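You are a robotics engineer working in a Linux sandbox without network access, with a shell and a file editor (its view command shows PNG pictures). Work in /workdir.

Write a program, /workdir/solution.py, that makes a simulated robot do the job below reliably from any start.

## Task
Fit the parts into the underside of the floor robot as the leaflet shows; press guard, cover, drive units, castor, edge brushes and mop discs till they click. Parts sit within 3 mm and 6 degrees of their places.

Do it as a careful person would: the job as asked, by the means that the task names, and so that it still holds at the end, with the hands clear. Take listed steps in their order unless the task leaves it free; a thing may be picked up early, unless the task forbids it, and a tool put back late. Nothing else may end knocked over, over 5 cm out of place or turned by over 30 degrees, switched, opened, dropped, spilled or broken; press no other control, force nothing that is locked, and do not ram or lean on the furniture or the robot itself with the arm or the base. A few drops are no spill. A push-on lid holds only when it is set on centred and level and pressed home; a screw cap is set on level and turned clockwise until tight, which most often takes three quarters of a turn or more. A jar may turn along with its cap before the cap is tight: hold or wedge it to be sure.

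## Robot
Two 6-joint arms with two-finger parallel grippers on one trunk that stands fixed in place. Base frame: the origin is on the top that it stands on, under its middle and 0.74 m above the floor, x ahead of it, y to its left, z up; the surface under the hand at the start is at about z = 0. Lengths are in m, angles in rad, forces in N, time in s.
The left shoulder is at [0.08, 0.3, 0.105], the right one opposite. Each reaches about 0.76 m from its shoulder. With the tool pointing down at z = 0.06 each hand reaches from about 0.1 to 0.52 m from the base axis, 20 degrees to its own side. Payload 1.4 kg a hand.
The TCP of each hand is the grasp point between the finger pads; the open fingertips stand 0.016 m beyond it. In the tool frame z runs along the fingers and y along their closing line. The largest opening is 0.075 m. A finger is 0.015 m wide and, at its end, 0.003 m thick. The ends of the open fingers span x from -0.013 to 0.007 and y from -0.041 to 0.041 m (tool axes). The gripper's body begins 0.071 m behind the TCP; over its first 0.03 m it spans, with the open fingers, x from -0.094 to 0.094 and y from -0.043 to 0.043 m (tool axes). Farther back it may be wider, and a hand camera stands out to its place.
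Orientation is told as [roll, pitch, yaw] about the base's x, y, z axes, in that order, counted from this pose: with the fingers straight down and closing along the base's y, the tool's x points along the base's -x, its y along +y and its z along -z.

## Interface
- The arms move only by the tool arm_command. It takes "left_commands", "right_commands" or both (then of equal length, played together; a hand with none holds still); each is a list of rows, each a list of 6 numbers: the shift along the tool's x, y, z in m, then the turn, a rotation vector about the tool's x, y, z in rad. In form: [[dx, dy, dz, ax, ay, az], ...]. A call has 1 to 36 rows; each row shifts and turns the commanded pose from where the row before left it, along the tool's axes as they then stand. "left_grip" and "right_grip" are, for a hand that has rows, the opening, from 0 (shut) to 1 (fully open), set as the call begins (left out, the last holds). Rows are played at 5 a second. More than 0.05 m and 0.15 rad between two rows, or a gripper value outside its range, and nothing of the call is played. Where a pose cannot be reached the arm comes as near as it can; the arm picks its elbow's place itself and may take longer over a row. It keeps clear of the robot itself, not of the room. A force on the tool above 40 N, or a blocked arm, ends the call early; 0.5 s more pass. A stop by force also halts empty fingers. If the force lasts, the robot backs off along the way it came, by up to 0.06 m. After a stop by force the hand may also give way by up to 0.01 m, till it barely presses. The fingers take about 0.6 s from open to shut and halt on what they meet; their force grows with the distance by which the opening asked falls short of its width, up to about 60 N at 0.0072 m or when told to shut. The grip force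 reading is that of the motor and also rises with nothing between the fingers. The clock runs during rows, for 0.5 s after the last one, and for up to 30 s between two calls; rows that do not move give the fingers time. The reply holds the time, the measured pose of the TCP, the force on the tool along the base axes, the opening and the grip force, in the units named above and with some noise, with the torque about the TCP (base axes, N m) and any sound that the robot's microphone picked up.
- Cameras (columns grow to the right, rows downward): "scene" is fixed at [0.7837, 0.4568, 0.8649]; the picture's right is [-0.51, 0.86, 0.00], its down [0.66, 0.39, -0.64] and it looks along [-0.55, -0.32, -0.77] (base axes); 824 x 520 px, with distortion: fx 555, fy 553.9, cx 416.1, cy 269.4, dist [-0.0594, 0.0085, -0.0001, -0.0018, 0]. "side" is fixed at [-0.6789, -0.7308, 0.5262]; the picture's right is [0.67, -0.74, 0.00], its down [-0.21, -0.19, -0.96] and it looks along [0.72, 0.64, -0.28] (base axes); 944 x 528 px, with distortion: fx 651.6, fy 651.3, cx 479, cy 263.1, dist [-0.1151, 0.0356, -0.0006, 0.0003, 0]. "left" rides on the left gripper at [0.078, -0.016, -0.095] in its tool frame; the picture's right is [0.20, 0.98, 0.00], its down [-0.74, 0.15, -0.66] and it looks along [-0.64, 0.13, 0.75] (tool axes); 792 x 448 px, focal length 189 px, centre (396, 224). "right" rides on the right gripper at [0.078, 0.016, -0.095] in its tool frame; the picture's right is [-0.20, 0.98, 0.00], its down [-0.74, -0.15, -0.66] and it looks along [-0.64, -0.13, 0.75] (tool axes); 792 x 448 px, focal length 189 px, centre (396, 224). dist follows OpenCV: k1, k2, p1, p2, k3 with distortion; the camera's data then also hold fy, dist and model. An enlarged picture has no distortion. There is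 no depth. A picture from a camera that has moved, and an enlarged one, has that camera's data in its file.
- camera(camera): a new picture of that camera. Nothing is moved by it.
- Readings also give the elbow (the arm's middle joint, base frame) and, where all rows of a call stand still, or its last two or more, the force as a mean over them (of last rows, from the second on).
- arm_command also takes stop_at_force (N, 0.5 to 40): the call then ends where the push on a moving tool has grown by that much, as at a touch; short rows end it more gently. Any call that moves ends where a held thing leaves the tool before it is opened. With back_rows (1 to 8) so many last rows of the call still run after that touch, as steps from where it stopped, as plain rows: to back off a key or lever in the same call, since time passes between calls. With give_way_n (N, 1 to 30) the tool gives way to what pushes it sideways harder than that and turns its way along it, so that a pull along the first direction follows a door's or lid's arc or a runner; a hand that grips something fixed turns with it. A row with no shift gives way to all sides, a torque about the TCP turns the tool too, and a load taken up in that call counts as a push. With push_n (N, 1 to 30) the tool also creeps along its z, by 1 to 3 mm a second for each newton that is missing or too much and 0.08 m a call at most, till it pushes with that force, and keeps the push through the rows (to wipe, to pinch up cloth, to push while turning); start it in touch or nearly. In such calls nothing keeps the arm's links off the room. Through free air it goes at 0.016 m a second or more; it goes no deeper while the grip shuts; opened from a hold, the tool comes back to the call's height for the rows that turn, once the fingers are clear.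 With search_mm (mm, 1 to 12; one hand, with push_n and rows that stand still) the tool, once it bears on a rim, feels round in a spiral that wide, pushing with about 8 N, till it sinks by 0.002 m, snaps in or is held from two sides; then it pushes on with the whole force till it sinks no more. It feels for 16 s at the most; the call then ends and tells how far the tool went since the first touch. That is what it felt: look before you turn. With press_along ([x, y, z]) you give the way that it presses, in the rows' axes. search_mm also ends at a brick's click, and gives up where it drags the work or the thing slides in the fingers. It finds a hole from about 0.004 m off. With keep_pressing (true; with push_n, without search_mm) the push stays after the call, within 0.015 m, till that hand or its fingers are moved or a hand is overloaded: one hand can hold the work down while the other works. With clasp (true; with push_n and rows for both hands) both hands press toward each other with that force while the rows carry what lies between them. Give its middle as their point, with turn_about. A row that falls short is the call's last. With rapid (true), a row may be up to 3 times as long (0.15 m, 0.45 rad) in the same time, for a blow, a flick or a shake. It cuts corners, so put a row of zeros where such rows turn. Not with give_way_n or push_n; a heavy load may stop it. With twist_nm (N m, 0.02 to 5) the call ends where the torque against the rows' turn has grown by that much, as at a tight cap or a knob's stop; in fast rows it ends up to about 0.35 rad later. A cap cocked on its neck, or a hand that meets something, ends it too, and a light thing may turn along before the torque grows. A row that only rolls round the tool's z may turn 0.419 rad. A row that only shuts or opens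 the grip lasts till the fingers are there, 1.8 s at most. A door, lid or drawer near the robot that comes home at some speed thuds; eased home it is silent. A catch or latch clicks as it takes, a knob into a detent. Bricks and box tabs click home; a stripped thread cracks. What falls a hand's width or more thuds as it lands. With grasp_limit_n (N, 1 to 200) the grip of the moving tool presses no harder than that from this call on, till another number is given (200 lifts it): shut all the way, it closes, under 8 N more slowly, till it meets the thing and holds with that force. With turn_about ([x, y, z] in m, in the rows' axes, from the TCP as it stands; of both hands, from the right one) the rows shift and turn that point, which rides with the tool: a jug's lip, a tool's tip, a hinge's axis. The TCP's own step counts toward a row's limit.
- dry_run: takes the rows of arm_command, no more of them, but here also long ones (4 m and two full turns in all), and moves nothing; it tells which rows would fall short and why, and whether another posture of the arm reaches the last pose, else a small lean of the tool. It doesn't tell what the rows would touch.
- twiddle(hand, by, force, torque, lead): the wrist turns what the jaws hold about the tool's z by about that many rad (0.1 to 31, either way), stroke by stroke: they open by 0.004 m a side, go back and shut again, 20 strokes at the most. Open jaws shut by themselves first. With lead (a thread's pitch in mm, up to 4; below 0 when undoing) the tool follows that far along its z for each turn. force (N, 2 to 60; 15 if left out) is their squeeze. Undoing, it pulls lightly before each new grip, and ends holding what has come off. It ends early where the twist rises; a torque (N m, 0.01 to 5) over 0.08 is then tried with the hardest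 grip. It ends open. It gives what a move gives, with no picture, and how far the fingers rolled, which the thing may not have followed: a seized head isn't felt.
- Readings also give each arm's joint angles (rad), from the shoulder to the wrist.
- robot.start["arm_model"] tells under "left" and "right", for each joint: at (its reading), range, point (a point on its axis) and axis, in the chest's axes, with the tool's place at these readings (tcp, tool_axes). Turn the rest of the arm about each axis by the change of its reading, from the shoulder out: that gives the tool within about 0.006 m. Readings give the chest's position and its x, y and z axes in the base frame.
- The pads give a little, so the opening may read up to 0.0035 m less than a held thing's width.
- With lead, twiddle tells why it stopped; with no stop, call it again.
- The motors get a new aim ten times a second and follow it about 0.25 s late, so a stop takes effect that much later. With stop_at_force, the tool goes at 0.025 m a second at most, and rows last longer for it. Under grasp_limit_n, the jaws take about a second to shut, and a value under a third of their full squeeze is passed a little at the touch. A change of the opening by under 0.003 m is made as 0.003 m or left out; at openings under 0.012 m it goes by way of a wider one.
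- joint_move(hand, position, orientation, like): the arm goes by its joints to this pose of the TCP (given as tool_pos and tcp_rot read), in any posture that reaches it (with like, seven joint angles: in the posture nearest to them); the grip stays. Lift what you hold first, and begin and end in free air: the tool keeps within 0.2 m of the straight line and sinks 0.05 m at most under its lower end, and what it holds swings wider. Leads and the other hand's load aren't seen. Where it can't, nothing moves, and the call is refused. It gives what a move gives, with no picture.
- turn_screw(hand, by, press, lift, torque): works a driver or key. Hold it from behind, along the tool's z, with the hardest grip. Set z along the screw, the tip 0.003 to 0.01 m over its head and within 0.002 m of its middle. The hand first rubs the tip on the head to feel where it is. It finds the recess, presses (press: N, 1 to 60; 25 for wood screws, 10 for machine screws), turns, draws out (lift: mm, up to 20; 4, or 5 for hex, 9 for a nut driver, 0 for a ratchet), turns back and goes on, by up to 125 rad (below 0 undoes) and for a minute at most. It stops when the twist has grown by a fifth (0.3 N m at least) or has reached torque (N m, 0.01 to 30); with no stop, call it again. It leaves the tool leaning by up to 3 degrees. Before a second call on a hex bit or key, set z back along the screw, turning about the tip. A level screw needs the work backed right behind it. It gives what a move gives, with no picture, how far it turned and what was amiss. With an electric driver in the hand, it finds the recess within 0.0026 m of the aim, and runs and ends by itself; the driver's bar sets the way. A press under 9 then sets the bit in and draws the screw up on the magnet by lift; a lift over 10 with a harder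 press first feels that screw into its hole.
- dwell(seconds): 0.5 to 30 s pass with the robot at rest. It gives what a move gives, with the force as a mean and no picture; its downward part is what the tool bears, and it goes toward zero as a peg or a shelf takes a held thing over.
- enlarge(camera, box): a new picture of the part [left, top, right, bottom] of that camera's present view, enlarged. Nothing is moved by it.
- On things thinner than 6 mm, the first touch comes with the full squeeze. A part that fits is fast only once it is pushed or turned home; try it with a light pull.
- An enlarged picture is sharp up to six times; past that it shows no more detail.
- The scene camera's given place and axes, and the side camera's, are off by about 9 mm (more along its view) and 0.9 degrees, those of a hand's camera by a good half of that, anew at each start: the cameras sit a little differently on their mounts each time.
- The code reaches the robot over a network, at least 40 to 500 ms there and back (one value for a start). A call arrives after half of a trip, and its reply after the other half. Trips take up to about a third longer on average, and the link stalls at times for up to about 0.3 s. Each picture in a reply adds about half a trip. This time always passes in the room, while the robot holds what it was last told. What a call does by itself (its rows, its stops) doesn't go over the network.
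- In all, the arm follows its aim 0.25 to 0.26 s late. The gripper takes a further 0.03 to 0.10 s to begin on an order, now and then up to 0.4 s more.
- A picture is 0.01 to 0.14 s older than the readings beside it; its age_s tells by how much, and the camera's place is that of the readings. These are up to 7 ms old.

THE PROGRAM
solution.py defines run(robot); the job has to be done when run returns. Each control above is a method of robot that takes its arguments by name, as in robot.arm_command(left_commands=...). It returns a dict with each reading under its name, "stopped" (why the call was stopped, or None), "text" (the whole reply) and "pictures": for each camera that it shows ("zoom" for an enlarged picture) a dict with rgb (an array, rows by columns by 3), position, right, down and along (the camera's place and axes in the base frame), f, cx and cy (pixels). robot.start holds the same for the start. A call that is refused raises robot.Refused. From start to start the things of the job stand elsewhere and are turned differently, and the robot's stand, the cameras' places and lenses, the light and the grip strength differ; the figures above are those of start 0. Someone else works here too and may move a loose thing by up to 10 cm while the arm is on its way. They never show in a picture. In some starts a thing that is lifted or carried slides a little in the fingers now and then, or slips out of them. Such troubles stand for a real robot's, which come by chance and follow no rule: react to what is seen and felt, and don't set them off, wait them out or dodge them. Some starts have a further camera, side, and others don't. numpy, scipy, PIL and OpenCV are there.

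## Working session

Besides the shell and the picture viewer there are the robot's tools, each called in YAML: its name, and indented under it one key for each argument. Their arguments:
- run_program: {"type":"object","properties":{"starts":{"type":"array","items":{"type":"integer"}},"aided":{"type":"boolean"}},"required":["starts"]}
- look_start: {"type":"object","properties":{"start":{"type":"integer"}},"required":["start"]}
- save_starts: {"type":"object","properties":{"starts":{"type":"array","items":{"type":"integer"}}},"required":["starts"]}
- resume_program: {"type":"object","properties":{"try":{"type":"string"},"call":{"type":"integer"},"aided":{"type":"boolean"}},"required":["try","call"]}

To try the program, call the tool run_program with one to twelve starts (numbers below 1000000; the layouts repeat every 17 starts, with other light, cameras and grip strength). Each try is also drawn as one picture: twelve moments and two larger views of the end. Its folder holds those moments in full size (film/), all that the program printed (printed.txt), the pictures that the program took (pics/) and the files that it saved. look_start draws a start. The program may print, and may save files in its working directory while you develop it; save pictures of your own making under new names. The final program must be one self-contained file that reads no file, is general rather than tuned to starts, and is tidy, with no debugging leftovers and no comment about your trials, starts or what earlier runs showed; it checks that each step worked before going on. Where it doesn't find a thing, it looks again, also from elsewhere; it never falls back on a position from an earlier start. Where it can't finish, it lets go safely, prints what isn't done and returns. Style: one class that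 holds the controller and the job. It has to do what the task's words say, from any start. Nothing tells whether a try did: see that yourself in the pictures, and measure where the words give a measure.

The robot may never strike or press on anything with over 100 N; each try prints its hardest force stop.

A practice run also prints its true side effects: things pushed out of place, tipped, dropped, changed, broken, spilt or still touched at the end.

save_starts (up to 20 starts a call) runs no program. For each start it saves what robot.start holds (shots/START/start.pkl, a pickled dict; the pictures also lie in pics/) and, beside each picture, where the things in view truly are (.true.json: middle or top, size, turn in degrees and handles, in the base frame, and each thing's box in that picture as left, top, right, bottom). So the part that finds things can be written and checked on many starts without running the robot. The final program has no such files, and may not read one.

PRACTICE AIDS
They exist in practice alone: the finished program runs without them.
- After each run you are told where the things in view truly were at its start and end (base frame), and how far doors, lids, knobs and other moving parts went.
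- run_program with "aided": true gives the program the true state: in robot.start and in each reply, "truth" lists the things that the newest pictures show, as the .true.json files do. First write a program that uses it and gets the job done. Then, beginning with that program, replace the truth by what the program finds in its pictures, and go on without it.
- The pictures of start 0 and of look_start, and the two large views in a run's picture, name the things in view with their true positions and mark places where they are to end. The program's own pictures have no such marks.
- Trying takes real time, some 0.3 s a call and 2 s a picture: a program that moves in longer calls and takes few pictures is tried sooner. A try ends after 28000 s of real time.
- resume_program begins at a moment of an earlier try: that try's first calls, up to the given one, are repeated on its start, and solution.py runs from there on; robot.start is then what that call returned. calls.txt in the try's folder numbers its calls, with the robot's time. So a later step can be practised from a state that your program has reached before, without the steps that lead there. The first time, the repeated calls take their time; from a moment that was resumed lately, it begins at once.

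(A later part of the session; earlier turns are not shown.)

run_program:
  starts: [347,348,349,350,351,352,353,354,355,356,357,358]

```text
start 347: the program ran to its end; ended at 1812 s after 814 calls; force stops 0; side effects: none; picture: runs/046_start347/film.png
truly, at the start (base frame, m): floor robot middle [0.343, -0.23, 0.049], turned -90.0 degrees; brush roller middle [0.465, 0.099, 0.028], turned -63.0 degrees; battery pack middle [0.3, -0.015, 0.028], turned -90.0 degrees; dust box middle [0.33, -0.44, 0.029], turned -90.0 degrees; filter cassette middle [0.316, -0.626, 0.02], turned 25.0 degrees; roller guard middle [0.375, 0.04, 0.019], turned -90.0 degrees; battery cover middle [0.135, -0.03, 0.012], turned 32.0 degrees; drive unit middle [0.401, -0.436, 0.026], turned -171.0 degrees; edge brush middle [0.287, 0.1, 0.023], turned -90.0 degrees; mop disc middle [0.129, -0.487, 0.011], turned 80.0 degrees; drive unit middle [0.511, -0.489, 0.022], turned 0.0 degrees; edge brush middle [0.132, 0.119, 0.011], turned -35.0 degrees; mop disc middle [0.224, -0.506, 0.023], turned -47.0 degrees; ball castor middle [0.433, -0.599, 0.026], turned -7.0 degrees; floor robot board middle [0.335, -0.23, 0.006], turned -90.0 degrees; floor robot leaflet middle [0.605, -0.23, 0.133], turned -90.0 degrees
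truly, at the end (base frame, m): floor robot middle [0.343, -0.23, 0.049], turned -90.0 degrees; brush roller middle [0.341, -0.23, 0.076], turned -90.0 degrees; battery pack middle [0.411, -0.23, 0.066], turned 90.0 degrees; dust box middle [0.263, -0.23, 0.067], turned 90.0 degrees; filter cassette middle [0.262, -0.23, 0.084], turned 90.0 degrees; roller guard middle [0.341, -0.23, 0.081], turned -90.0 degrees; battery cover middle [0.411, -0.23, 0.08], turned -90.0 degrees; drive unit middle [0.339, -0.338, 0.077], turned 90.0 degrees; edge brush middle [0.419, -0.142, 0.085], turned -121.0 degrees; mop disc middle [0.261, -0.161, 0.085], turned -177.0 degrees; drive unit middle [0.339, -0.122, 0.077], turned 90.0 degrees; edge brush middle [0.431, -0.308, 0.085], turned 142.0 degrees; mop disc middle [0.261, -0.299, 0.085], turned -18.0 degrees; ball castor middle [0.459, -0.23, 0.073], turned 122.0 degrees; floor robot board middle [0.335, -0.23, 0.006], turned -90.0 degrees
All parts are fitted.

start 348: the program ran to its end; ended at 1993 s after 896 calls; force stops 0; side effects: none; picture: runs/046_start348/film.png
truly, at the start (base frame, m): floor robot middle [0.343, -0.13, 0.049], turned -90.0 degrees; brush roller middle [0.486, 0.168, 0.027], turned 127.0 degrees; battery pack middle [0.297, 0.118, 0.028], turned -173.0 degrees; dust box middle [0.33, -0.34, 0.029], turned -90.0 degrees; filter cassette middle [0.338, -0.513, 0.022], turned -16.0 degrees; roller guard middle [0.383, 0.182, 0.019], turned 92.0 degrees; battery cover middle [0.166, 0.137, 0.016], turned 46.0 degrees; drive unit middle [0.42, -0.324, 0.026], turned -8.0 degrees; edge brush middle [0.302, 0.219, 0.023], turned 108.0 degrees; mop disc middle [0.235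, -0.335, 0.023], turned -90.0 degrees; drive unit middle [0.336, -0.426, 0.026], turned -6.0 degrees; edge brush middle [0.144, -0.008, 0.013], turned -151.0 degrees; mop disc middle [0.187, -0.412, 0.023], turned 169.0 degrees; ball castor middle [0.452, -0.511, 0.026], turned 104.0 degrees; floor robot board middle [0.335, -0.13, 0.006], turned -90.0 degrees
truly, at the end (base frame, m): floor robot middle [0.343, -0.13, 0.049], turned -90.0 degrees; brush roller middle [0.341, -0.13, 0.076], turned -90.0 degrees; battery pack middle [0.41, -0.131, 0.066], turned -90.0 degrees; dust box middle [0.263, -0.131, 0.067], turned 90.0 degrees; filter cassette middle [0.262, -0.131, 0.084], turned 90.0 degrees; roller guard middle [0.341, -0.13, 0.081], turned 90.0 degrees; battery cover middle [0.411, -0.13, 0.08], turned 90.0 degrees; drive unit middle [0.339, -0.022, 0.077], turned -90.0 degrees; edge brush middle [0.433, -0.043, 0.085], turned 116.0 degrees; mop disc middle [0.261, -0.061, 0.085], turned -3.0 degrees; drive unit middle [0.339, -0.238, 0.077], turned -90.0 degrees; edge brush middle [0.431, -0.209, 0.085], turned 136.0 degrees; mop disc middle [0.261, -0.199, 0.085], turned -28.0 degrees; ball castor middle [0.459, -0.13, 0.073], turned 23.0 degrees; floor robot board middle [0.335, -0.13, 0.006], turned -90.0 degrees
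Trying again: the fingers do not get around the battery.
All parts are fitted.

start 349: the program ran to its end; ended at 1639 s after 797 calls; force stops 0; side effects: none; picture: runs/046_start349/film.png
truly, at the start (base frame, m): floor robot middle [0.343, 0.17, 0.049], turned -90.0 degrees; brush roller middle [0.49, 0.524, 0.027], turned -22.0 degrees; battery pack middle [0.3, 0.385, 0.028], turned -90.0 degrees; dust box middle [0.33, -0.04, 0.029], turned -90.0 degrees; filter cassette middle [0.309, -0.198, 0.022], turned -85.0 degrees; roller guard middle [0.375, 0.44, 0.019], turned -90.0 degrees; battery cover middle [0.163, 0.4, 0.015], turned 68.0 degrees; drive unit middle [0.454, -0.052, 0.026], turned -101.0 degrees; edge brush middle [0.303, 0.558, 0.023], turned -96.0 degrees; mop disc middle [0.235, -0.035, 0.023], turned -90.0 degrees; drive unit middle [0.388, -0.09, 0.026], turned 177.0 degrees; edge brush middle [0.157, 0.571, 0.014], turned 174.0 degrees; mop disc middle [0.137, -0.031, 0.011], turned 176.0 degrees; ball castor middle [0.458, -0.168, 0.026], turned 176.0 degrees
truly, at the end (base frame, m): floor robot middle [0.343, 0.17, 0.049], turned -90.0 degrees; brush roller middle [0.341, 0.17, 0.076], turned -90.0 degrees; battery pack middle [0.411, 0.17, 0.066], turned -90.0 degrees; dust box middle [0.263, 0.17, 0.067], turned -90.0 degrees; filter cassette middle [0.262, 0.17, 0.084], turned -90.0 degrees; roller guard middle [0.341, 0.17, 0.081], turned -90.0 degrees; battery cover middle [0.411, 0.17, 0.08], turned 88.0 degrees; drive unit middle [0.339, 0.062, 0.077], turned 90.0 degrees; edge brush middle [0.429, 0.079, 0.085], turned 22.0 degrees; mop disc middle [0.261, 0.101, 0.085], turned -65.0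 degrees; drive unit middle [0.339, 0.278, 0.077], turned 90.0 degrees; edge brush middle [0.427, 0.246, 0.085], turned 4.0 degrees; mop disc middle [0.261, 0.239, 0.085], turned 115.0 degrees; ball castor middle [0.459, 0.17, 0.073], turned -63.0 degrees; floor robot board middle [0.335, 0.17, 0.006], turned -90.0 degrees
truly, parts that move: teal card box right side turns from 90 (shut) to 0 (open) degrees: 0 at the start, 0 to 0 on the way, 0 at the end
All parts are fitted.

start 350: the program ran to its end; ended at 1519 s after 744 calls; force stops 0; side effects: none; picture: runs/046_start350/film.png
truly, at the start (base frame, m): floor robot middle [0.343, -0.23, 0.049], turned -90.0 degrees; brush roller middle [0.45, 0.04, 0.028], turned -90.0 degrees; battery pack middle [0.3, -0.015, 0.028], turned -90.0 degrees; dust box middle [0.33, -0.44, 0.029], turned -90.0 degrees; filter cassette middle [0.344, -0.591, 0.022], turned 16.0 degrees; roller guard middle [0.375, 0.04, 0.019], turned -90.0 degrees; battery cover middle [0.072, -0.111, 0.006], turned -47.0 degrees; drive unit middle [0.435, -0.42, 0.039], turned -90.0 degrees; edge brush middle [0.287, 0.1, 0.023], turned -90.0 degrees; mop disc middle [0.197, -0.445, 0.023], turned -150.0 degrees; drive unit middle [0.429, -0.634, 0.023], turned -90.0 degrees; edge brush middle [0.161, 0.095, 0.016], turned -26.0 degrees; mop disc middle [0.222, -0.544, 0.023], turned -36.0 degrees; ball castor middle [0.486, -0.549, 0.026], turned -127.0 degrees; floor robot board middle [0.335, -0.23, 0.006], turned -90.0 degrees
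truly, at the end (base frame, m): floor robot middle [0.343, -0.23, 0.049], turned -90.0 degrees; brush roller middle [0.341, -0.23, 0.076], turned -90.0 degrees; battery pack middle [0.41, -0.23, 0.066], turned 90.0 degrees; dust box middle [0.262, -0.23, 0.067], turned 90.0 degrees; filter cassette middle [0.262, -0.229, 0.084], turned 90.0 degrees; roller guard middle [0.341, -0.23, 0.081], turned -90.0 degrees; battery cover middle [0.411, -0.23, 0.08], turned -90.0 degrees; drive unit middle [0.339, -0.338, 0.077], turned -91.0 degrees; edge brush middle [0.424, -0.307, 0.085], turned -164.0 degrees; mop disc middle [0.261, -0.161, 0.085], turned -161.0 degrees; drive unit middle [0.339, -0.122, 0.077], turned 90.0 degrees; edge brush middle [0.419, -0.143, 0.085], turned -114.0 degrees; mop disc middle [0.261, -0.299, 0.085], turned -4.0 degrees; ball castor middle [0.459, -0.23, 0.073], turned 145.0 degrees; floor robot board middle [0.335, -0.23, 0.006], turned -90.0 degrees
All parts are fitted.

start 351: the program ran to its end; ended at 1723 s after 764 calls; force stops 0; side effects: none; picture: runs/046_start351/film.png
truly, at the start (base frame, m): floor robot middle [0.343, 0.17, 0.049], turned -90.0 degrees; brush roller middle [0.503, 0.521, 0.025], turned -61.0 degrees; battery pack middle [0.3, 0.385, 0.028], turned -90.0 degrees; dust box middle [0.337, -0.034, 0.029], turned -81.0 degrees; filter cassette middle [0.345, -0.126, 0.022], turned -52.0 degrees; roller guard middle [0.384, 0.447, 0.019], turned -96.0 degrees; battery cover middle [0.13, 0.066, 0.006], turned 81.0 degrees; drive unit middle [0.435, -0.02, 0.039], turned -90.0 degrees; edge brush middle [0.287, 0.5, 0.023], turned -90.0 degrees; mop disc middle [0.167,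 -0.031, 0.02], turned 116.0 degrees; drive unit middle [0.362, -0.232, 0.024], turned -90.0 degrees; edge brush middle [0.12, 0.46, 0.011], turned -125.0 degrees; mop disc middle [0.2, -0.146, 0.023], turned 126.0 degrees; ball castor middle [0.442, -0.1, 0.026], turned 127.0 degrees; floor robot board middle [0.335, 0.17, 0.006], turned -90.0 degrees; floor robot leaflet middle [0.609, 0.175, 0.133], turned -91.0 degrees
truly, at the end (base frame, m): floor robot middle [0.343, 0.17, 0.049], turned -90.0 degrees; brush roller middle [0.341, 0.17, 0.076], turned -90.0 degrees; battery pack middle [0.411, 0.171, 0.066], turned -90.0 degrees; dust box middle [0.264, 0.17, 0.067], turned -90.0 degrees; filter cassette middle [0.264, 0.171, 0.084], turned -90.0 degrees; roller guard middle [0.341, 0.17, 0.081], turned -90.0 degrees; battery cover middle [0.411, 0.17, 0.08], turned 91.0 degrees; drive unit middle [0.339, 0.278, 0.077], turned -90.0 degrees; edge brush middle [0.422, 0.079, 0.085], turned -30.0 degrees; mop disc middle [0.261, 0.101, 0.085], turned 180.0 degrees; drive unit middle [0.339, 0.062, 0.077], turned -90.0 degrees; edge brush middle [0.432, 0.259, 0.085], turned 131.0 degrees; mop disc middle [0.261, 0.239, 0.085], turned 51.0 degrees; ball castor middle [0.459, 0.17, 0.073], turned -153.0 degrees; floor robot board middle [0.335, 0.17, 0.006], turned -90.0 degrees
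All parts are fitted.

start 352: the program ran to its end; ended at 3074 s after 1235 calls; force stops 0; side effects: none; picture: runs/046_start352/film.png
truly, at the start (base frame, m): floor robot middle [0.343, -0.23, 0.049], turned -90.0 degrees; brush roller middle [0.481, 0.084, 0.027], turned -144.0 degrees; battery pack middle [0.3, -0.015, 0.028], turned -90.0 degrees; dust box middle [0.352, -0.446, 0.029], turned -92.0 degrees; filter cassette middle [0.355, -0.575, 0.022], turned -23.0 degrees; roller guard middle [0.375, 0.04, 0.019], turned -90.0 degrees; battery cover middle [0.082, -0.117, 0.006], turned 99.0 degrees; drive unit middle [0.451, -0.433, 0.026], turned 103.0 degrees; edge brush middle [0.287, 0.1, 0.023], turned -90.0 degrees; mop disc middle [0.14, -0.511, 0.011], turned 76.0 degrees; drive unit middle [0.435, -0.49, 0.039], turned -90.0 degrees; edge brush middle [0.146, 0.042, 0.013], turned -23.0 degrees; mop disc middle [0.23, -0.488, 0.023], turned -168.0 degrees; ball castor middle [0.493, -0.567, 0.026], turned -121.0 degrees
truly, at the end (base frame, m): floor robot middle [0.343, -0.23, 0.049], turned -90.0 degrees; brush roller middle [0.341, -0.231, 0.076], turned -90.0 degrees; battery pack middle [0.411, -0.231, 0.066], turned -90.0 degrees; dust box middle [0.263, -0.23, 0.067], turned 90.0 degrees; filter cassette middle [0.262, -0.231, 0.084], turned 90.0 degrees; roller guard middle [0.341, -0.23, 0.081], turned -90.0 degrees; battery cover middle [0.411, -0.23, 0.08], turned 90.0 degrees; drive unit middle [0.339, -0.338, 0.077], turned 90.0 degrees; edge brush middle [0.422, -0.14, 0.085], turned -150.0 degrees; mop disc middle [0.261, -0.161, 0.085], turned 138.0 degrees; drive unit middle [0.339, -0.122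, 0.077], turned 90.0 degrees; edge brush middle [0.42, -0.31, 0.085], turned -128.0 degrees; mop disc middle [0.261, -0.299, 0.085], turned -151.0 degrees; ball castor middle [0.459, -0.23, 0.073], turned 139.0 degrees; floor robot board middle [0.335, -0.23, 0.006], turned -90.0 degrees
Trying again: the fingers do not get around the battery cover.
Trying again: the drive unit is not where it was.
Trying again: the fingers do not get around the drive unit.
Trying again: the fingers do not get around the drive unit.
Trying again: the fingers do not get around the drive unit.
Trying again: the fingers do not get around the drive unit.
Trying again: the fingers do not get around the drive unit.
Trying again: the fingers do not get around the drive unit.
Trying again: the fingers do not get around the drive unit.
Trying again: the fingers do not get around the drive unit.
Trying again: the fingers do not get around the drive unit.
Trying again: the fingers do not get around the drive unit.
Trying again: the fingers do not get around the drive unit.
All parts are fitted.

start 353: the program ran to its end; ended at 1666 s after 804 calls; force stops 0; side effects: none; picture: runs/046_start353/film.png
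truly, at the start (base frame, m): floor robot middle [0.343, 0.17, 0.049], turned -90.0 degrees; brush roller middle [0.466, 0.536, 0.027], turned -69.0 degrees; battery pack middle [0.287, 0.409, 0.028], turned -81.0 degrees; dust box middle [0.33, -0.04, 0.029], turned -90.0 degrees; filter cassette middle [0.327, -0.18, 0.022], turned 79.0 degrees; roller guard middle [0.375, 0.44, 0.019], turned -90.0 degrees; battery cover middle [0.095, 0.466, 0.006], turned -85.0 degrees; drive unit middle [0.482, -0.027, 0.026], turned 0.0 degrees; edge brush middle [0.297, 0.521, 0.023], turned 157.0 degrees; mop disc middle [0.251, -0.03, 0.023], turned -15.0 degrees; drive unit middle [0.411, -0.084, 0.026], turned 29.0 degrees; edge brush middle [0.205, 0.364, 0.023], turned 151.0 degrees; mop disc middle [0.192, -0.144, 0.023], turned -63.0 degrees; ball castor middle [0.47, -0.13, 0.026], turned -132.0 degrees
truly, at the end (base frame, m): floor robot middle [0.343, 0.17, 0.049], turned -90.0 degrees; brush roller middle [0.341, 0.17, 0.076], turned -90.0 degrees; battery pack middle [0.41, 0.171, 0.066], turned 90.0 degrees; dust box middle [0.263, 0.17, 0.067], turned -90.0 degrees; filter cassette middle [0.263, 0.17, 0.084], turned 89.0 degrees; roller guard middle [0.341, 0.17, 0.081], turned -90.0 degrees; battery cover middle [0.411, 0.17, 0.08], turned -90.0 degrees; drive unit middle [0.339, 0.062, 0.077], turned 90.0 degrees; edge brush middle [0.42, 0.082, 0.085], turned -56.0 degrees; mop disc middle [0.261, 0.101, 0.085], turned -154.0 degrees; drive unit middle [0.339, 0.278, 0.077], turned 90.0 degrees; edge brush middle [0.424, 0.262, 0.085], turned -166.0 degrees; mop disc middle [0.261, 0.239, 0.085], turned -139.0 degrees; ball castor middle [0.459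, 0.17, 0.073], turned -171.0 degrees; floor robot board middle [0.335, 0.17, 0.006], turned -90.0 degrees
All parts are fitted.

start 354: the program ran to its end; ended at 1659 s after 779 calls; force stops 0; side effects: none; picture: runs/046_start354/film.png
truly, at the start (base frame, m): floor robot middle [0.343, 0.17, 0.049], turned -90.0 degrees; brush roller middle [0.45, 0.44, 0.028], turned -90.0 degrees; battery pack middle [0.296, 0.362, 0.028], turned -70.0 degrees; dust box middle [0.33, -0.04, 0.029], turned -90.0 degrees; filter cassette middle [0.43, -0.102, 0.022], turned -156.0 degrees; roller guard middle [0.379, 0.478, 0.019], turned -96.0 degrees; battery cover middle [0.183, 0.363, 0.018], turned -92.0 degrees; drive unit middle [0.435, -0.02, 0.039], turned -90.0 degrees; edge brush middle [0.285, 0.487, 0.023], turned -102.0 degrees; mop disc middle [0.132, -0.025, 0.011], turned 175.0 degrees; drive unit middle [0.337, -0.231, 0.024], turned -90.0 degrees; edge brush middle [0.184, 0.485, 0.023], turned -146.0 degrees; mop disc middle [0.238, -0.1, 0.023], turned -11.0 degrees; ball castor middle [0.393, -0.188, 0.026], turned -110.0 degrees; floor robot board middle [0.335, 0.17, 0.006], turned -90.0 degrees; floor robot leaflet middle [0.605, 0.17, 0.133], turned -90.0 degrees
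truly, at the end (base frame, m): floor robot middle [0.343, 0.17, 0.049], turned -90.0 degrees; brush roller middle [0.341, 0.17, 0.076], turned -90.0 degrees; battery pack middle [0.41, 0.17, 0.066], turned -90.0 degrees; dust box middle [0.262, 0.171, 0.067], turned -90.0 degrees; filter cassette middle [0.262, 0.171, 0.084], turned -90.0 degrees; roller guard middle [0.341, 0.17, 0.081], turned 90.0 degrees; battery cover middle [0.411, 0.17, 0.08], turned 90.0 degrees; drive unit middle [0.339, 0.278, 0.077], turned -90.0 degrees; edge brush middle [0.427, 0.094, 0.085], turned 169.0 degrees; mop disc middle [0.261, 0.101, 0.085], turned -137.0 degrees; drive unit middle [0.339, 0.062, 0.077], turned 90.0 degrees; edge brush middle [0.433, 0.251, 0.085], turned 67.0 degrees; mop disc middle [0.261, 0.239, 0.085], turned -95.0 degrees; ball castor middle [0.459, 0.17, 0.073], turned -162.0 degrees; floor robot board middle [0.335, 0.17, 0.006], turned -90.0 degrees
All parts are fitted.

start 355: the program ran to its end; ended at 1681 s after 774 calls; force stops 0; side effects: none; picture: runs/046_start355/film.png
truly, at the start (base frame, m): floor robot middle [0.338, 0.171, 0.049], turned -91.0 degrees; brush roller middle [0.447, 0.44, 0.028], turned -91.0 degrees; battery pack middle [0.297, 0.387, 0.028], turned -91.0 degrees; dust box middle [0.312, -0.04, 0.029], turned -100.0 degrees; filter cassette middle [0.392, -0.099, 0.022], turned -174.0 degrees; roller guard middle [0.372, 0.441, 0.019], turned -91.0 degrees; battery cover middle [0.152, 0.463, 0.014], turned -122.0 degrees; drive unit middle [0.458, -0.021, 0.026], turned 165.0 degrees; edge brush middle [0.284, 0.531, 0.023], turned -121.0 degrees; mop disc middle [0.152, -0.018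, 0.018], turned -73.0 degrees; drive unit middle [0.333, -0.24, 0.018], turned -91.0 degrees; edge brush middle [0.141, 0.565, 0.013], turned -147.0 degrees; mop disc middle [0.152, -0.148, 0.018], turned 144.0 degrees; ball castor middle [0.474, -0.131, 0.026], turned -150.0 degrees; floor robot board middle [0.33, 0.171, 0.006], turned -91.0 degrees; floor robot leaflet middle [0.605, 0.17, 0.133], turned -90.0 degrees
truly, at the end (base frame, m): floor robot middle [0.338, 0.171, 0.049], turned -91.0 degrees; brush roller middle [0.336, 0.171, 0.076], turned -91.0 degrees; battery pack middle [0.406, 0.171, 0.066], turned -91.0 degrees; dust box middle [0.259, 0.172, 0.067], turned -91.0 degrees; filter cassette middle [0.259, 0.171, 0.084], turned 89.0 degrees; roller guard middle [0.336, 0.171, 0.081], turned -91.0 degrees; battery cover middle [0.406, 0.171, 0.08], turned -90.0 degrees; drive unit middle [0.335, 0.279, 0.077], turned 90.0 degrees; edge brush middle [0.418, 0.079, 0.085], turned -14.0 degrees; mop disc middle [0.255, 0.103, 0.085], turned -26.0 degrees; drive unit middle [0.333, 0.063, 0.077], turned -90.0 degrees; edge brush middle [0.426, 0.248, 0.085], turned 35.0 degrees; mop disc middle [0.257, 0.241, 0.085], turned -123.0 degrees; ball castor middle [0.454, 0.17, 0.073], turned -110.0 degrees; floor robot board middle [0.33, 0.171, 0.006], turned -91.0 degrees
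All parts are fitted.

start 356: the program ran to its end; ended at 1884 s after 855 calls; force stops 0; side effects: none; picture: runs/046_start356/film.png
truly, at the start (base frame, m): floor robot middle [0.343, -0.23, 0.049], turned -90.0 degrees; brush roller middle [0.5, 0.107, 0.026], turned 132.0 degrees; battery pack middle [0.303, 0.046, 0.028], turned -67.0 degrees; dust box middle [0.33, -0.44, 0.029], turned -90.0 degrees; filter cassette middle [0.351, -0.617, 0.022], turned 42.0 degrees; roller guard middle [0.375, 0.04, 0.019], turned -90.0 degrees; battery cover middle [0.143, -0.034, 0.013], turned 154.0 degrees; drive unit middle [0.456, -0.418, 0.026], turned 35.0 degrees; edge brush middle [0.292, 0.138, 0.023], turned -82.0 degrees; mop disc middle [0.139, -0.523, 0.011], turned -41.0 degrees; drive unit middle [0.444, -0.635, 0.023], turned -90.0 degrees; edge brush middle [0.205, 0.112, 0.023], turned 54.0 degrees; mop disc middle [0.253, -0.564, 0.023], turned 140.0 degrees; ball castor middle [0.385, -0.517, 0.026], turned 114.0 degrees; floor robot board middle [0.335, -0.23, 0.006], turned -90.0 degrees
truly, at the end (base frame, m): floor robot middle [0.343, -0.23, 0.049], turned -90.0 degrees; brush roller middle [0.341, -0.23, 0.076], turned -90.0 degrees; battery pack middle [0.411, -0.23, 0.066], turned -90.0 degrees; dust box middle [0.263, -0.23, 0.067], turned 90.0 degrees; filter cassette middle [0.263, -0.231, 0.084], turned 90.0 degrees; roller guard middle [0.341, -0.23, 0.081], turned -90.0 degrees; battery cover middle [0.411, -0.23, 0.08], turned 90.0 degrees; drive unit middle [0.339, -0.338, 0.077], turned 90.0 degrees; edge brush middle [0.433, -0.143, 0.085], turned 113.0 degrees; mop disc middle [0.261,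 -0.161, 0.085], turned 32.0 degrees; drive unit middle [0.339, -0.122, 0.077], turned 90.0 degrees; edge brush middle [0.424, -0.321, 0.085], turned -17.0 degrees; mop disc middle [0.261, -0.299, 0.085], turned -130.0 degrees; ball castor middle [0.459, -0.23, 0.073], turned 123.0 degrees; floor robot board middle [0.335, -0.23, 0.006], turned -90.0 degrees
All parts are fitted.

start 357: the program ran to its end; ended at 1829 s after 881 calls; force stops 0; side effects: none; picture: runs/046_start357/film.png
truly, at the start (base frame, m): floor robot middle [0.343, 0.17, 0.049], turned -90.0 degrees; brush roller middle [0.455, 0.416, 0.028], turned 101.0 degrees; battery pack middle [0.292, 0.421, 0.028], turned 178.0 degrees; dust box middle [0.33, -0.04, 0.029], turned -90.0 degrees; filter cassette middle [0.485, -0.18, 0.022], turned -17.0 degrees; roller guard middle [0.375, 0.44, 0.019], turned -90.0 degrees; battery cover middle [0.195, 0.39, 0.018], turned 149.0 degrees; drive unit middle [0.435, -0.02, 0.039], turned -90.0 degrees; edge brush middle [0.287, 0.5, 0.023], turned -90.0 degrees; mop disc middle [0.144, -0.072, 0.011], turned -118.0 degrees; drive unit middle [0.427, -0.09, 0.026], turned 44.0 degrees; edge brush middle [0.207, 0.534, 0.023], turned -81.0 degrees; mop disc middle [0.256, -0.038, 0.023], turned -6.0 degrees; ball castor middle [0.382, -0.191, 0.026], turned -141.0 degrees; floor robot board middle [0.335, 0.17, 0.006], turned -90.0 degrees; floor robot leaflet middle [0.612, 0.173, 0.133], turned -91.0 degrees
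truly, at the end (base frame, m): floor robot middle [0.343, 0.17, 0.049], turned -90.0 degrees; brush roller middle [0.341, 0.17, 0.076], turned -90.0 degrees; battery pack middle [0.411, 0.17, 0.066], turned -90.0 degrees; dust box middle [0.263, 0.17, 0.067], turned -90.0 degrees; filter cassette middle [0.262, 0.169, 0.084], turned 90.0 degrees; roller guard middle [0.341, 0.17, 0.081], turned 90.0 degrees; battery cover middle [0.411, 0.17, 0.08], turned 90.0 degrees; drive unit middle [0.339, 0.278, 0.077], turned -90.0 degrees; edge brush middle [0.424, 0.093, 0.085], turned -165.0 degrees; mop disc middle [0.261, 0.101, 0.085], turned -13.0 degrees; drive unit middle [0.339, 0.062, 0.077], turned 90.0 degrees; edge brush middle [0.419, 0.256, 0.085], turned -103.0 degrees; mop disc middle [0.261, 0.239, 0.085], turned 23.0 degrees; ball castor middle [0.459, 0.17, 0.073], turned -7.0 degrees; floor robot board middle [0.335, 0.17, 0.006], turned -90.0 degrees
truly, parts that move: teal card box right back ear turns from 90 (shut) to 0 (open) degrees: 0 at the start, 0 to 0 on the way, 0 at the end; teal card box right side turns from 90 (shut) to 0 (open) degrees: 0 at the start, 0 to 0 on the way, 0 at the end; teal card box right front ear turns from 90 (shut) to 0 (open) degrees: -0 at the start, -0 to -0 on the way, -0 at the end
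Trying again: the drive unit is not where it was.
Trying again: the left arm was stopped on its way.
Trying again: the fingers do not get around the drive unit.
Trying again: the drive unit is not held as it should be.
All parts are fitted.

start 358: the program ran to its end; ended at 1888 s after 887 calls; force stops 0; side effects: none; picture: runs/046_start358/film.png
truly, at the start (base frame, m): floor robot middle [0.337, -0.132, 0.049], turned -91.0 degrees; brush roller middle [0.5, 0.19, 0.025], turned -109.0 degrees; battery pack middle [0.297, 0.083, 0.028], turned -91.0 degrees; dust box middle [0.334, -0.329, 0.029], turned -179.0 degrees; filter cassette middle [0.454, -0.394, 0.022], turned -27.0 degrees; roller guard middle [0.373, 0.137, 0.019], turned -91.0 degrees; battery cover middle [0.167, 0.085, 0.017], turned 18.0 degrees; drive unit middle [0.426, -0.324, 0.039], turned -91.0 degrees; edge brush middle [0.293, 0.221, 0.023], turned -118.0 degrees; mop disc middle [0.223, -0.467, 0.023], turned -178.0 degrees; drive unit middle [0.495, -0.511, 0.024], turned -9.0 degrees; edge brush middle [0.186, 0.249, 0.023], turned 122.0 degrees; mop disc middle [0.137, -0.443, 0.011], turned 72.0 degrees; ball castor middle [0.309, -0.425, 0.026], turned 59.0 degrees; floor robot board middle [0.329, -0.132, 0.006], turned -91.0 degrees
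truly, at the end (base frame, m): floor robot middle [0.337, -0.132, 0.049], turned -91.0 degrees; brush roller middle [0.334, -0.132, 0.076], turned -91.0 degrees; battery pack middle [0.405, -0.134, 0.066], turned -91.0 degrees; dust box middle [0.257, -0.132, 0.067], turned -91.0 degrees; filter cassette middle [0.256, -0.132, 0.084], turned 89.0 degrees; roller guard middle [0.335, -0.132, 0.081], turned 89.0 degrees; battery cover middle [0.405, -0.133, 0.08], turned -91.0 degrees; drive unit middle [0.331, -0.24, 0.077], turned -91.0 degrees; edge brush middle [0.419, -0.057, 0.085], turned -17.0 degrees; mop disc middle [0.254, -0.2, 0.085], turned -122.0 degrees; drive unit middle [0.334, -0.024, 0.077], turned -91.0 degrees; edge brush middle [0.425, -0.221, 0.085], turned 59.0 degrees; mop disc middle [0.256, -0.062, 0.085], turned 114.0 degrees; ball castor middle [0.453, -0.134, 0.073], turned 124.0 degrees
truly, parts that move: teal card box right front ear turns from 90 (shut) to 0 (open) degrees: -0 at the start, -0 to -0 on the way, -0 at the end; teal card box right back ear turns from 90 (shut) to 0 (open) degrees: 0 at the start, 0 to 0 on the way, 0 at the end; teal card box right side turns from 90 (shut) to 0 (open) degrees: 0 at the start, 0 to 0 on the way, 0 at the end
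Trying again: the roller guard is not held as it should be.
Trying again: the dust box is not held as it should be.
Trying again: the fingers do not get around the edge brush.
All parts are fitted.
```

```bash
cd /workdir && cp solution.py tmp/solution_046.py && cp -r dev/src tmp/src_046; ls runs/046_start352 | head -20; for s in 347 348 349 350 351 352 353 354 355 356 357 358; do echo $s snaps $(grep -c snap runs/046_start$s/calls.txt) ; done; head -5 runs/046_start352/calls.txt
```

```text
calls.txt
film
film.png
pics
printed.txt
solution.py
347 snaps 0
348 snaps 0
349 snaps 0
350 snaps 0
351 snaps 0
352 snaps 0
353 snaps 0
354 snaps 0
355 snaps 0
356 snaps 0
357 snaps 0
358 snaps 0
1 1.4 s joint_move
2 3.1 s arm_command
3 6.7 s arm_command
4 7.6 s joint_move
5 9.2 s arm_command
```

View /workdir/runs/046_start352/film.png

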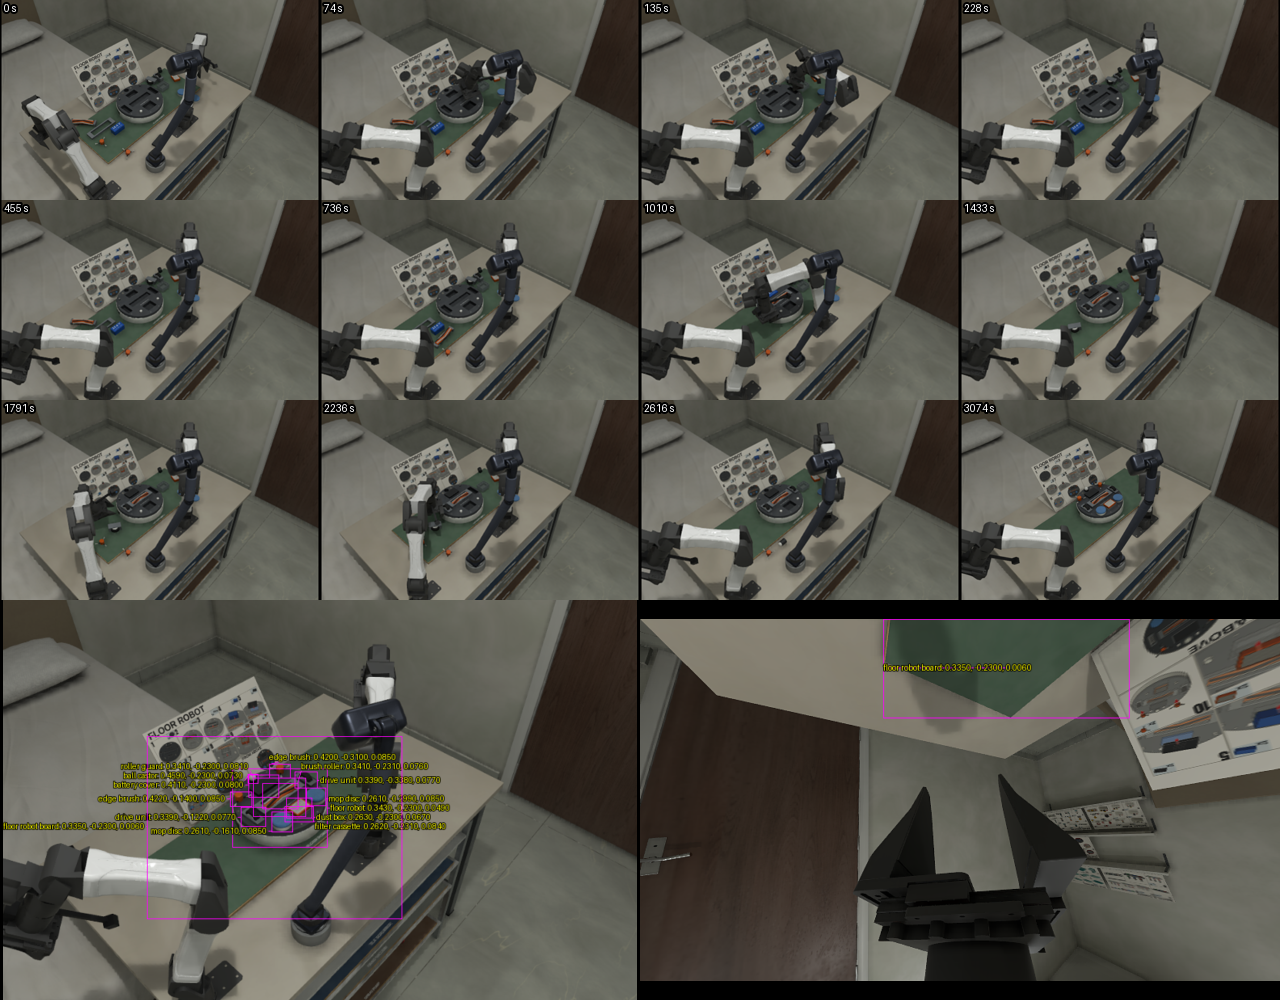

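```bash
cd /workdir && cat dev/src/k_job.py
```

```text
    # -------------------------------------------------------- parts in view

    def sight_part(self, arm, part, guesses, axes=np.eye(3), any_way=False):
        """Looks at a part and fits its model, from one guess (a pose and its sigmas) after another."""
        kind, best = part.kind, Record(pose=None, merit=0.0, edge=0.0)
        for start, sigmas in guesses:
            margin = 2.5 * max(sigmas[:3]) + 6 * MM
            corners = kind.corners + margin * np.sign(kind.corners - kind.model.centre)
            view = self.covered(self.look(arm, carry(start, corners)), part)
            view.blockers.append((self.deck_model.hulls, self.deck))
            keep = np.eye(6)
            keep[3:, 3:] -= 0.99 * kind.round * np.outer(start[:3, 2], start[:3, 2])
            covariance = keep @ np.linalg.inv(framed(axes, sigmas)) @ keep.T
            fits = [locate(kind.model, start, covariance, [view], coarse=False, blur=2),
                    locate(kind.model, start, covariance, [view])]
            likeliest = max(fits, key=lambda found: found.merit).pose
            fits += [verify(kind.model, other, view) for other in look_alikes(kind, likeliest) if any_way]
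            for found in fits:
                if found.edge > (0.56 if found.quality > SEEN else 0.88) and found.merit > 1.04 * best.merit:
                    best = found
            self.trace("part", view, kind.model, best if any(best is f for f in fits) else fits[1], start, [round(float(f.merit), 2) for f in fits])
            if best.edge > 0.85:
                break
        return best.pose

    def sight_loose(self, arm, part, doubt):
        tilt = 0.07 if self.uneven(part.kind, part.pose) else 0.025
        sigmas = doubt * np.array([4 * MM, 4 * MM, 2.5 * MM, tilt, tilt, 0.08])
        guesses = [(part.pose, sigmas), (self.rested(part, 0.35), sigmas * [3, 3, 1, 1, 1, 3]),
                   (part.pose, 2.5 * sigmas)]
        place = self.sight_part(arm, part, guesses, any_way=doubt >= 1)
        if place is None:
            self.lose(part, "is not where it was")
        part.pose = place

    def sight_held(self, arm, or_else=()):
        """Measures how the held part sits in the fingers."""
        part, tool = arm.part, true_tool(arm, arm.q)
        part.pose = tool @ arm.held
        guesses = [(part.pose, [2 * MM, 0.6 * MM, 2.5 * MM, 0.02, 0.06, 0.02]),
                   *((tool @ held, [3 * MM, 1.5 * MM, 3 * MM, 0.12, 0.1, 0.12]) for held in or_else),
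                   (part.pose, [6 * MM, MM, 6 * MM, 0.06, 0.25, 0.06])]
        place = self.sight_part(arm, part, guesses, tool[:3, :3]) if self.holds(arm) else None
        if place is None:
            raise RuntimeError(f"the {part.kind.name} is not held as it should be")
        part.pose, arm.held = place, inverse(tool) @ place

    def deck_here(self, arm):
        """The floor robot's pose as this arm's camera sees it from where it is."""
        view = self.covered(self.look(arm, carry(self.deck, circle(0.14))))
        found = locate(self.deck_model, self.deck, np.diag([3 * MM] * 3 + [0.015] * 3) ** 2, [view])
        self.trace("deck", view, self.deck_model, found, self.deck)
        if found.edge < 0.6:
            raise RuntimeError("the floor robot is not where it was")
        return found.pose

    def lose(self, part, why):
        part.last, part.pose = part.pose, None
        raise RuntimeError(f"the {part.kind.name} {why}")

    # -------------------------------------------------------- carrying

    def way_down(self, arm, part, grip):
        """The opening that best passes between a part and its neighbours, and the height from which they are near."""
        tool, heights = part.pose @ grip.pose, np.linspace(6 * MM, HOVER, 9)
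        q = solve(arm, pose(position=np.outer(heights, upward(tool))) @ tool)[0]
        centres = arm_balls(arm, q, grip.opening)[0][:, :2 * len(FINGER_BALLS)]
        gaps = np.min([distance(centres.reshape(-1, 3), body) for body in self.obstacles(without=part)], 0)
        gaps = (gaps.reshape(len(q), -1) - np.tile(FINGER_BALLS[:, 3], 2)).min(1)
        leeway = (grip.opening - grip.width) / 2
        leeway = min(leeway, max(4 * MM, (leeway + gaps.min()) / 2))
        return grip.width + 2 * leeway, heights[gaps < 9 * MM].max(initial=0.0) + 5 * MM

    def pick(self, move):
        """Takes the part up, unless a close look shows that it lies otherwise than was planned for."""
        part, arm, grip = move.part, move.arm, move.grip
        part.pose = move.start
        rise = upward(part.pose @ grip.pose)
        tips = carry(part.pose @ grip.pose, FINGERTIPS)
        above = (carry(part.pose, part.kind.corners) @ rise).max() - (tips @ rise).min()
        opening, clear = self.way_down(arm, part, grip)
        close, leeway = min(above, 22 * MM) + 4 * MM, (opening - grip.width) / 2

        def poised(height):
            return shift(*height * rise) @ part.pose @ grip.pose

        self.take_over(arm)
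        self.venture = arm, poised(0)
        self.travel(arm, solve(arm, poised(max(HOVER, above + 15 * MM, clear)))[0], opening)
        self.sight_loose(arm, part, 1.0)
        if norm(gap(move.start, part.pose, part.kind.model.centre) * [1, 1, 1, 0.05, 0.05, 0.05]) > 12 * MM:
            return False
        if clear > close:
            self.reach(arm, poised(clear), tolerance=1.5 * MM, tries=3)
        for _ in range(4):
            self.reach(arm, poised(close), tolerance=min(1.5 * MM, leeway / 3))
            if arm.push > TOUCH:
                self.lift(arm, 15 * MM)
            self.sight_loose(arm, part, 0.4)
            if abs((inverse(true_tool(arm, arm.q)) @ poised(close))[1, 3]) < leeway / 3:
                break
        self.glide(arm, part.pose @ grip.pose)
        self.settle(arm, part.pose @ grip.pose, tolerance=1.5 * MM, tries=1)
        if gap(part.pose @ grip.pose, true_tool(arm, arm.q))[:3] @ rise > 6 * MM:
            self.lift(arm, 25 * MM)
            raise RuntimeError(f"the fingers do not get around the {part.kind.name}")
        self.settle(arm, part.pose @ grip.pose, tolerance=1.5 * MM, tries=2)
        self.set_grip(arm, 0.0, grasp_limit_n=SQUEEZE)
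        off = inverse(part.pose @ grip.pose) @ true_tool(arm, arm.q)
        off = pose(rot(rotvec(off[:3, :3]) * Y_AXIS), off[:3, 3] * [1, 0, 1])
        arm.part, arm.width, arm.held = part, grip.width, inverse(grip.snug @ off)
        arm.origin, part.clicked, part.presses = part.pose, False, 0
        if self.holds(arm):
            self.glide(arm, raised(true_tool(arm, arm.q), HOVER), lead=1.4)
        self.sight_held(arm, [inverse(grip.pose @ off)])
        return True

    def let_go(self, arm):
        if arm.push > TOUCH:
            self.relax(arm)
        arm.part.pose = true_tool(arm, arm.q) @ arm.held
        self.set_grip(arm, arm.opening + 9 * MM)
        arm.part = None
        self.lift(arm)

    def holds(self, arm):
        return arm.opening > arm.width - 5 * MM

    def set_down(self, arm, place):
        part = arm.part

        def height():
            feet = (carry(at, part.kind.corners)[:, 2].min() for at in (true_tool(arm, arm.q) @ arm.held, place))
            return np.subtract(*feet)

        self.venture = arm, place @ inverse(arm.held)
        self.travel(arm, solve(arm, raised(place, 25 * MM) @ inverse(arm.held))[0])
        with suppress(RuntimeError):
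            self.sight_held(arm)
        if not self.holds(arm):
            raise RuntimeError(f"the {part.kind.name} has slipped out of the fingers")
        self.reach(arm, raised(place, 3 * MM) @ inverse(arm.held), tolerance=2 * MM, tries=3)
        if arm.push < TOUCH:
            self.dip(arm, height() + 3 * MM, carry(arm.held, part.kind.model.centre))
        self.trace("set down at", round(height() / MM, 1))
        if height() > 8 * MM and place is not arm.origin:
            self.lift(arm)
            for other in self.parts:
                if other is not part and other.seat is None and norm((other.pose - place)[:2, 3]) < 0.18:
                    other.last, other.pose = other.pose, None
            raise RuntimeError(f"something lies where the {part.kind.name} was to be set down")
        self.let_go(arm)
        part.pose = place
        part.pose = self.rested(part, 0.6)

    # -------------------------------------------------------- fitting

    def align(self, arm, seat, height, tolerance=0.9 * MM):
        """Brings the held part to a height over its seat and returns the seat as seen from there."""
        kind = arm.part.kind
        weights = [1, 1, 0.4, 0.02, 0.02, 0 if kind.round else kind.model.radius]
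        for attempt in range(4):
            self.sight_held(arm)
            seen = self.deck_here(arm) @ seat
            miss = gap(arm.part.pose, raised(seen, height))
            self.trace("miss", miss)
            if attempt == 3 or self.clicked or norm(miss * weights) < tolerance * (1 + 0.4 * attempt):
                return seen
            self.reach(arm, raised(seen, height) @ inverse(arm.held),
                       tolerance=tolerance, pivot=arm.held[:3, 3], tries=4)

    def insert(self, arm, seat):
        """Lowers the held part into its seat as far as the fingers allow, and lets go."""
        part, kind = arm.part, arm.part.kind
        self.venture = arm, self.deck @ seat @ inverse(arm.held)
        self.travel(arm, solve(arm, raised(self.deck @ seat, kind.mouth + 22 * MM) @ inverse(arm.held))[0])
        self.clicked = False
        for aside in np.vstack([np.zeros((2, 3)), circle(1.3 * MM, sides=3)]):
            seen = self.align(arm, shift(*aside) @ seat, kind.mouth + 3 * MM)
            release = max(0.0, 2.5 * MM - carry(seat @ inverse(arm.held), FINGERTIPS)[:, 2].min())
            foot = arm.held[:3, 3]

            def height():
                return carry(true_tool(arm, arm.q), foot)[2] - seen[2, 3]

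            def entered():
                return self.clicked or height() < max(kind.mouth - 4.5 * MM, release + 4.5 * MM)

            if not entered():
                self.dip(arm, height() - kind.mouth + 5.5 * MM, foot)
            self.trace("dipped", gap(raised(seen, kind.mouth), true_tool(arm, arm.q) @ arm.held))
            if entered() or self.bear_down(arm, foot, (3, 6, 9), entered):
                self.glide(arm, raised(seen, release - MM) @ inverse(arm.held), 3 * MM)
                self.trace("down", gap(raised(seen, release), true_tool(arm, arm.q) @ arm.held))
                if self.clicked or height() < release + 7.5 * MM:
                    if kind.clicks and release < 2 * MM:
                        self.bear_down(arm, foot, PRESSES[:-2], lambda: self.clicked)
                    part.clicked = self.clicked
                    return self.let_go(arm)
            self.glide(arm, raised(seen, kind.mouth + 8 * MM) @ inverse(arm.held))
        raise RuntimeError(f"the {kind.name} does not go in")

    def press_home(self, part, seat):
        """Presses on the top of a part that lies in its seat with the fingertips."""
        kind = part.kind
        part.presses += 1
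        arm, tool, tip = self.plan_press(part, seat)
        self.take_over(arm)
        self.travel(arm, solve(arm, raised(self.deck @ tool, 30 * MM))[0], kind.span)
        top = self.deck_here(arm) @ tool
        proud = max(0.0, carry(inverse(self.deck @ seat) @ part.pose, kind.model.corners)[:, 2].max() - kind.height)
        self.reach(arm, raised(top, proud + 4 * MM), tolerance=1.2 * MM, pivot=tip)
        self.clicked = False
        self.dip(arm, proud + 6 * MM, tip)
        self.bear_down(arm, tip, PRESSES if kind.clicks else PRESSES[:2], lambda: self.clicked)
        part.clicked |= self.clicked
        self.lift(arm, 35 * MM)
        self.set_grip(arm, FULL_OPENING)
        return arm

    def check_seat(self, arm, part, seat):
        """Measures how a part lies in its seat and marks it as fitted if it is home."""
        kind = part.kind
        deck = self.deck_here(arm)
        place = self.sight_part(arm, part, [
            (raised(deck @ seat, height), [1.5 * MM, 1.5 * MM, 2 * MM + height / 3] + [0.02 + 4 * height] * 2 + [0.02])
            for height in (0.0, kind.mouth)])
        if place is None and not part.clicked:
            self.lose(part, "is not in its place")
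        part.pose = self.deck @ (seat if place is None else inverse(deck) @ place)
        miss = gap(self.deck @ seat, part.pose, kind.model.centre)
        self.trace("seated", miss)
        if part.clicked or (not kind.clicks and norm(miss[:3]) < 2.3 * MM and norm(miss[3:5]) < 0.07):
            part.seat, part.pose = seat, self.deck @ seat

    def deliver(self, move, seats):
        """Brings the held part to a seat or a stand, planning anew if it is not held as was meant."""
        part, arm = move.part, move.arm
        grip = grip_of(inverse(arm.held), move.grip.width)
        slid = norm(gap(move.grip.pose, grip.pose, PINCH * Z_AXIS) * [1, 1, 1, 0.05, 0.05, 0.05])
        target = move.stand @ move.way
        if slid > 6 * MM or np.isinf(self.hold_costs(arm, target @ grip.pose[None], 0.01)[0]):
            grip.seats = move.grip.seats and slid < 15 * MM
            anew = self.best_move([part], seats, arm, [grip])
            if anew is None and move.seat is not None:
                raise RuntimeError(f"the {part.kind.name} is held askew")
            if anew is None:
                askew = target @ move.grip.snug @ arm.held
                feet = [carry(place, part.kind.corners)[:, 2].min() for place in (target, askew)]
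                self.set_down(arm, raised(askew, feet[0] - feet[1]))
                part.last, part.pose = part.pose, None
                return
            move = anew
            self.trace("move", move)
        if move.seat is None:
            self.set_down(arm, move.stand @ move.way)
        else:
            self.insert(arm, move.seat @ move.way)
            self.check_seat(arm, part, move.seat @ move.way)

    def advance(self, kind):
        """Takes the next step toward fitting a part of this kind."""
        loose = [part for part in self.parts if part.kind is kind and part.seat is None]
        taken = [part.seat[:3, 3] for part in self.parts if part.kind is kind and part.seat is not None]
        seats = [seat for seat in kind.seats if all(norm(seat[:3, 3] - spot) > MM for spot in taken)]
        for part, seat in product(loose, seats):
            relative = inverse(self.deck @ seat) @ part.pose
            way = spins(kind)[np.argmin(norm(gap(spins(kind), relative)[:, 3:]))]
            miss = gap(way, relative, kind.model.centre)
            sunk = miss[2] < kind.mouth - 2 * MM and norm(miss[:2]) < 3 * MM + 0.15 * (kind.mouth - miss[2])
            if sunk and norm(miss[3:]) < (0.25 if kind.clicks else 0.09) and part.presses < 2:
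                return self.check_seat(self.press_home(part, seat @ way), part, seat @ way)
        for part in loose:
            part.pose = self.rested(part)
        move = self.best_move(loose, seats)
        if move is None:
            self.lose(loose[0], "cannot be brought to its place as it lies")
        self.trace("move", move)
        if self.pick(move):
            self.deliver(move, seats)

    # -------------------------------------------------------- the job

    def free_hand(self, arm):
        """Puts back what the hand still holds and lifts the hand clear."""
        part = arm.part
        if part is not None:
            self.set_grip(arm, 0.0)
            part.pose = true_tool(arm, arm.q) @ arm.held
            if arm.opening > 8 * MM and norm(gap(part.pose, arm.origin)[:3]) > 8 * MM:
                arm.width = arm.opening
                if self.room(arm, arm.q, self.obstacles(arm, part)) < 8 * MM:
                    self.lift(arm, 30 * MM)
                self.set_down(arm, arm.origin)
            else:
                self.let_go(arm)
            part.last, part.pose = part.pose, None
        elif self.room(arm, arm.q, self.obstacles(arm)) < 10 * MM:
            self.lift(arm)

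    def recover(self):
        """Frees the hands and makes sure of where the floor robot is."""
        for arm in self.arms:
            self.free_hand(arm)
        arm = min(self.arms, key=lambda arm: abs(self.deck[1, 3] - 0.3 * arm.side) + 0.2 * self.parked(arm))
        try:
            self.view_from_elsewhere(arm, carry(self.deck, circle(0.11, sides=12)), 0.25, [])
            self.deck_here(arm)
        except RuntimeError:
            self.find_floor_robot()

    def fit_all(self, kind):
        troubled, self.mishaps = False, []
        for _ in range(10 + 20 * len(kind.seats)):
            if all(part.seat is not None for part in self.parts if part.kind is kind):
                return
            self.venture = None
            try:
                if troubled:
                    self.recover()
                troubled = False
                if any(part.pose is None for part in self.parts):
                    self.trace("checkpoint")
                    self.search()
                    self.trace("checkpoint")
                self.advance(kind)
            except RuntimeError as trouble:
                print(f"Trying again: {trouble}.")
                self.trace("TROUBLE", trouble)
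                troubled = True
                if self.venture:
                    self.mishaps += [self.venture] * (1 + 2 * self.venture[0].adrift)
            self.trace("checkpoint")
        raise RuntimeError(f"the {kind.name} could not be fitted")

    def withdraw(self):
        for arm in sorted(self.arms, key=lambda arm: -norm(arm.q - arm.rest)):
            for _ in range(2):
                with suppress(RuntimeError, self.robot.Refused):
                    self.free_hand(arm)
                    self.travel(arm, arm.rest)
                    break

    def run(self):
        try:
            self.prepare()
            for kind in self.kinds:
                self.fit_all(kind)
        except (RuntimeError, LookupError, self.robot.Refused) as trouble:
            print(f"Stopping: {trouble}.")
        self.withdraw()
        undone = [part.kind.name for part in self.parts if part.seat is None]
        print("Not fitted: " + ", ".join(undone) + "." if undone else "All parts are fitted.")

    def trace(self, *args):
        pass
```

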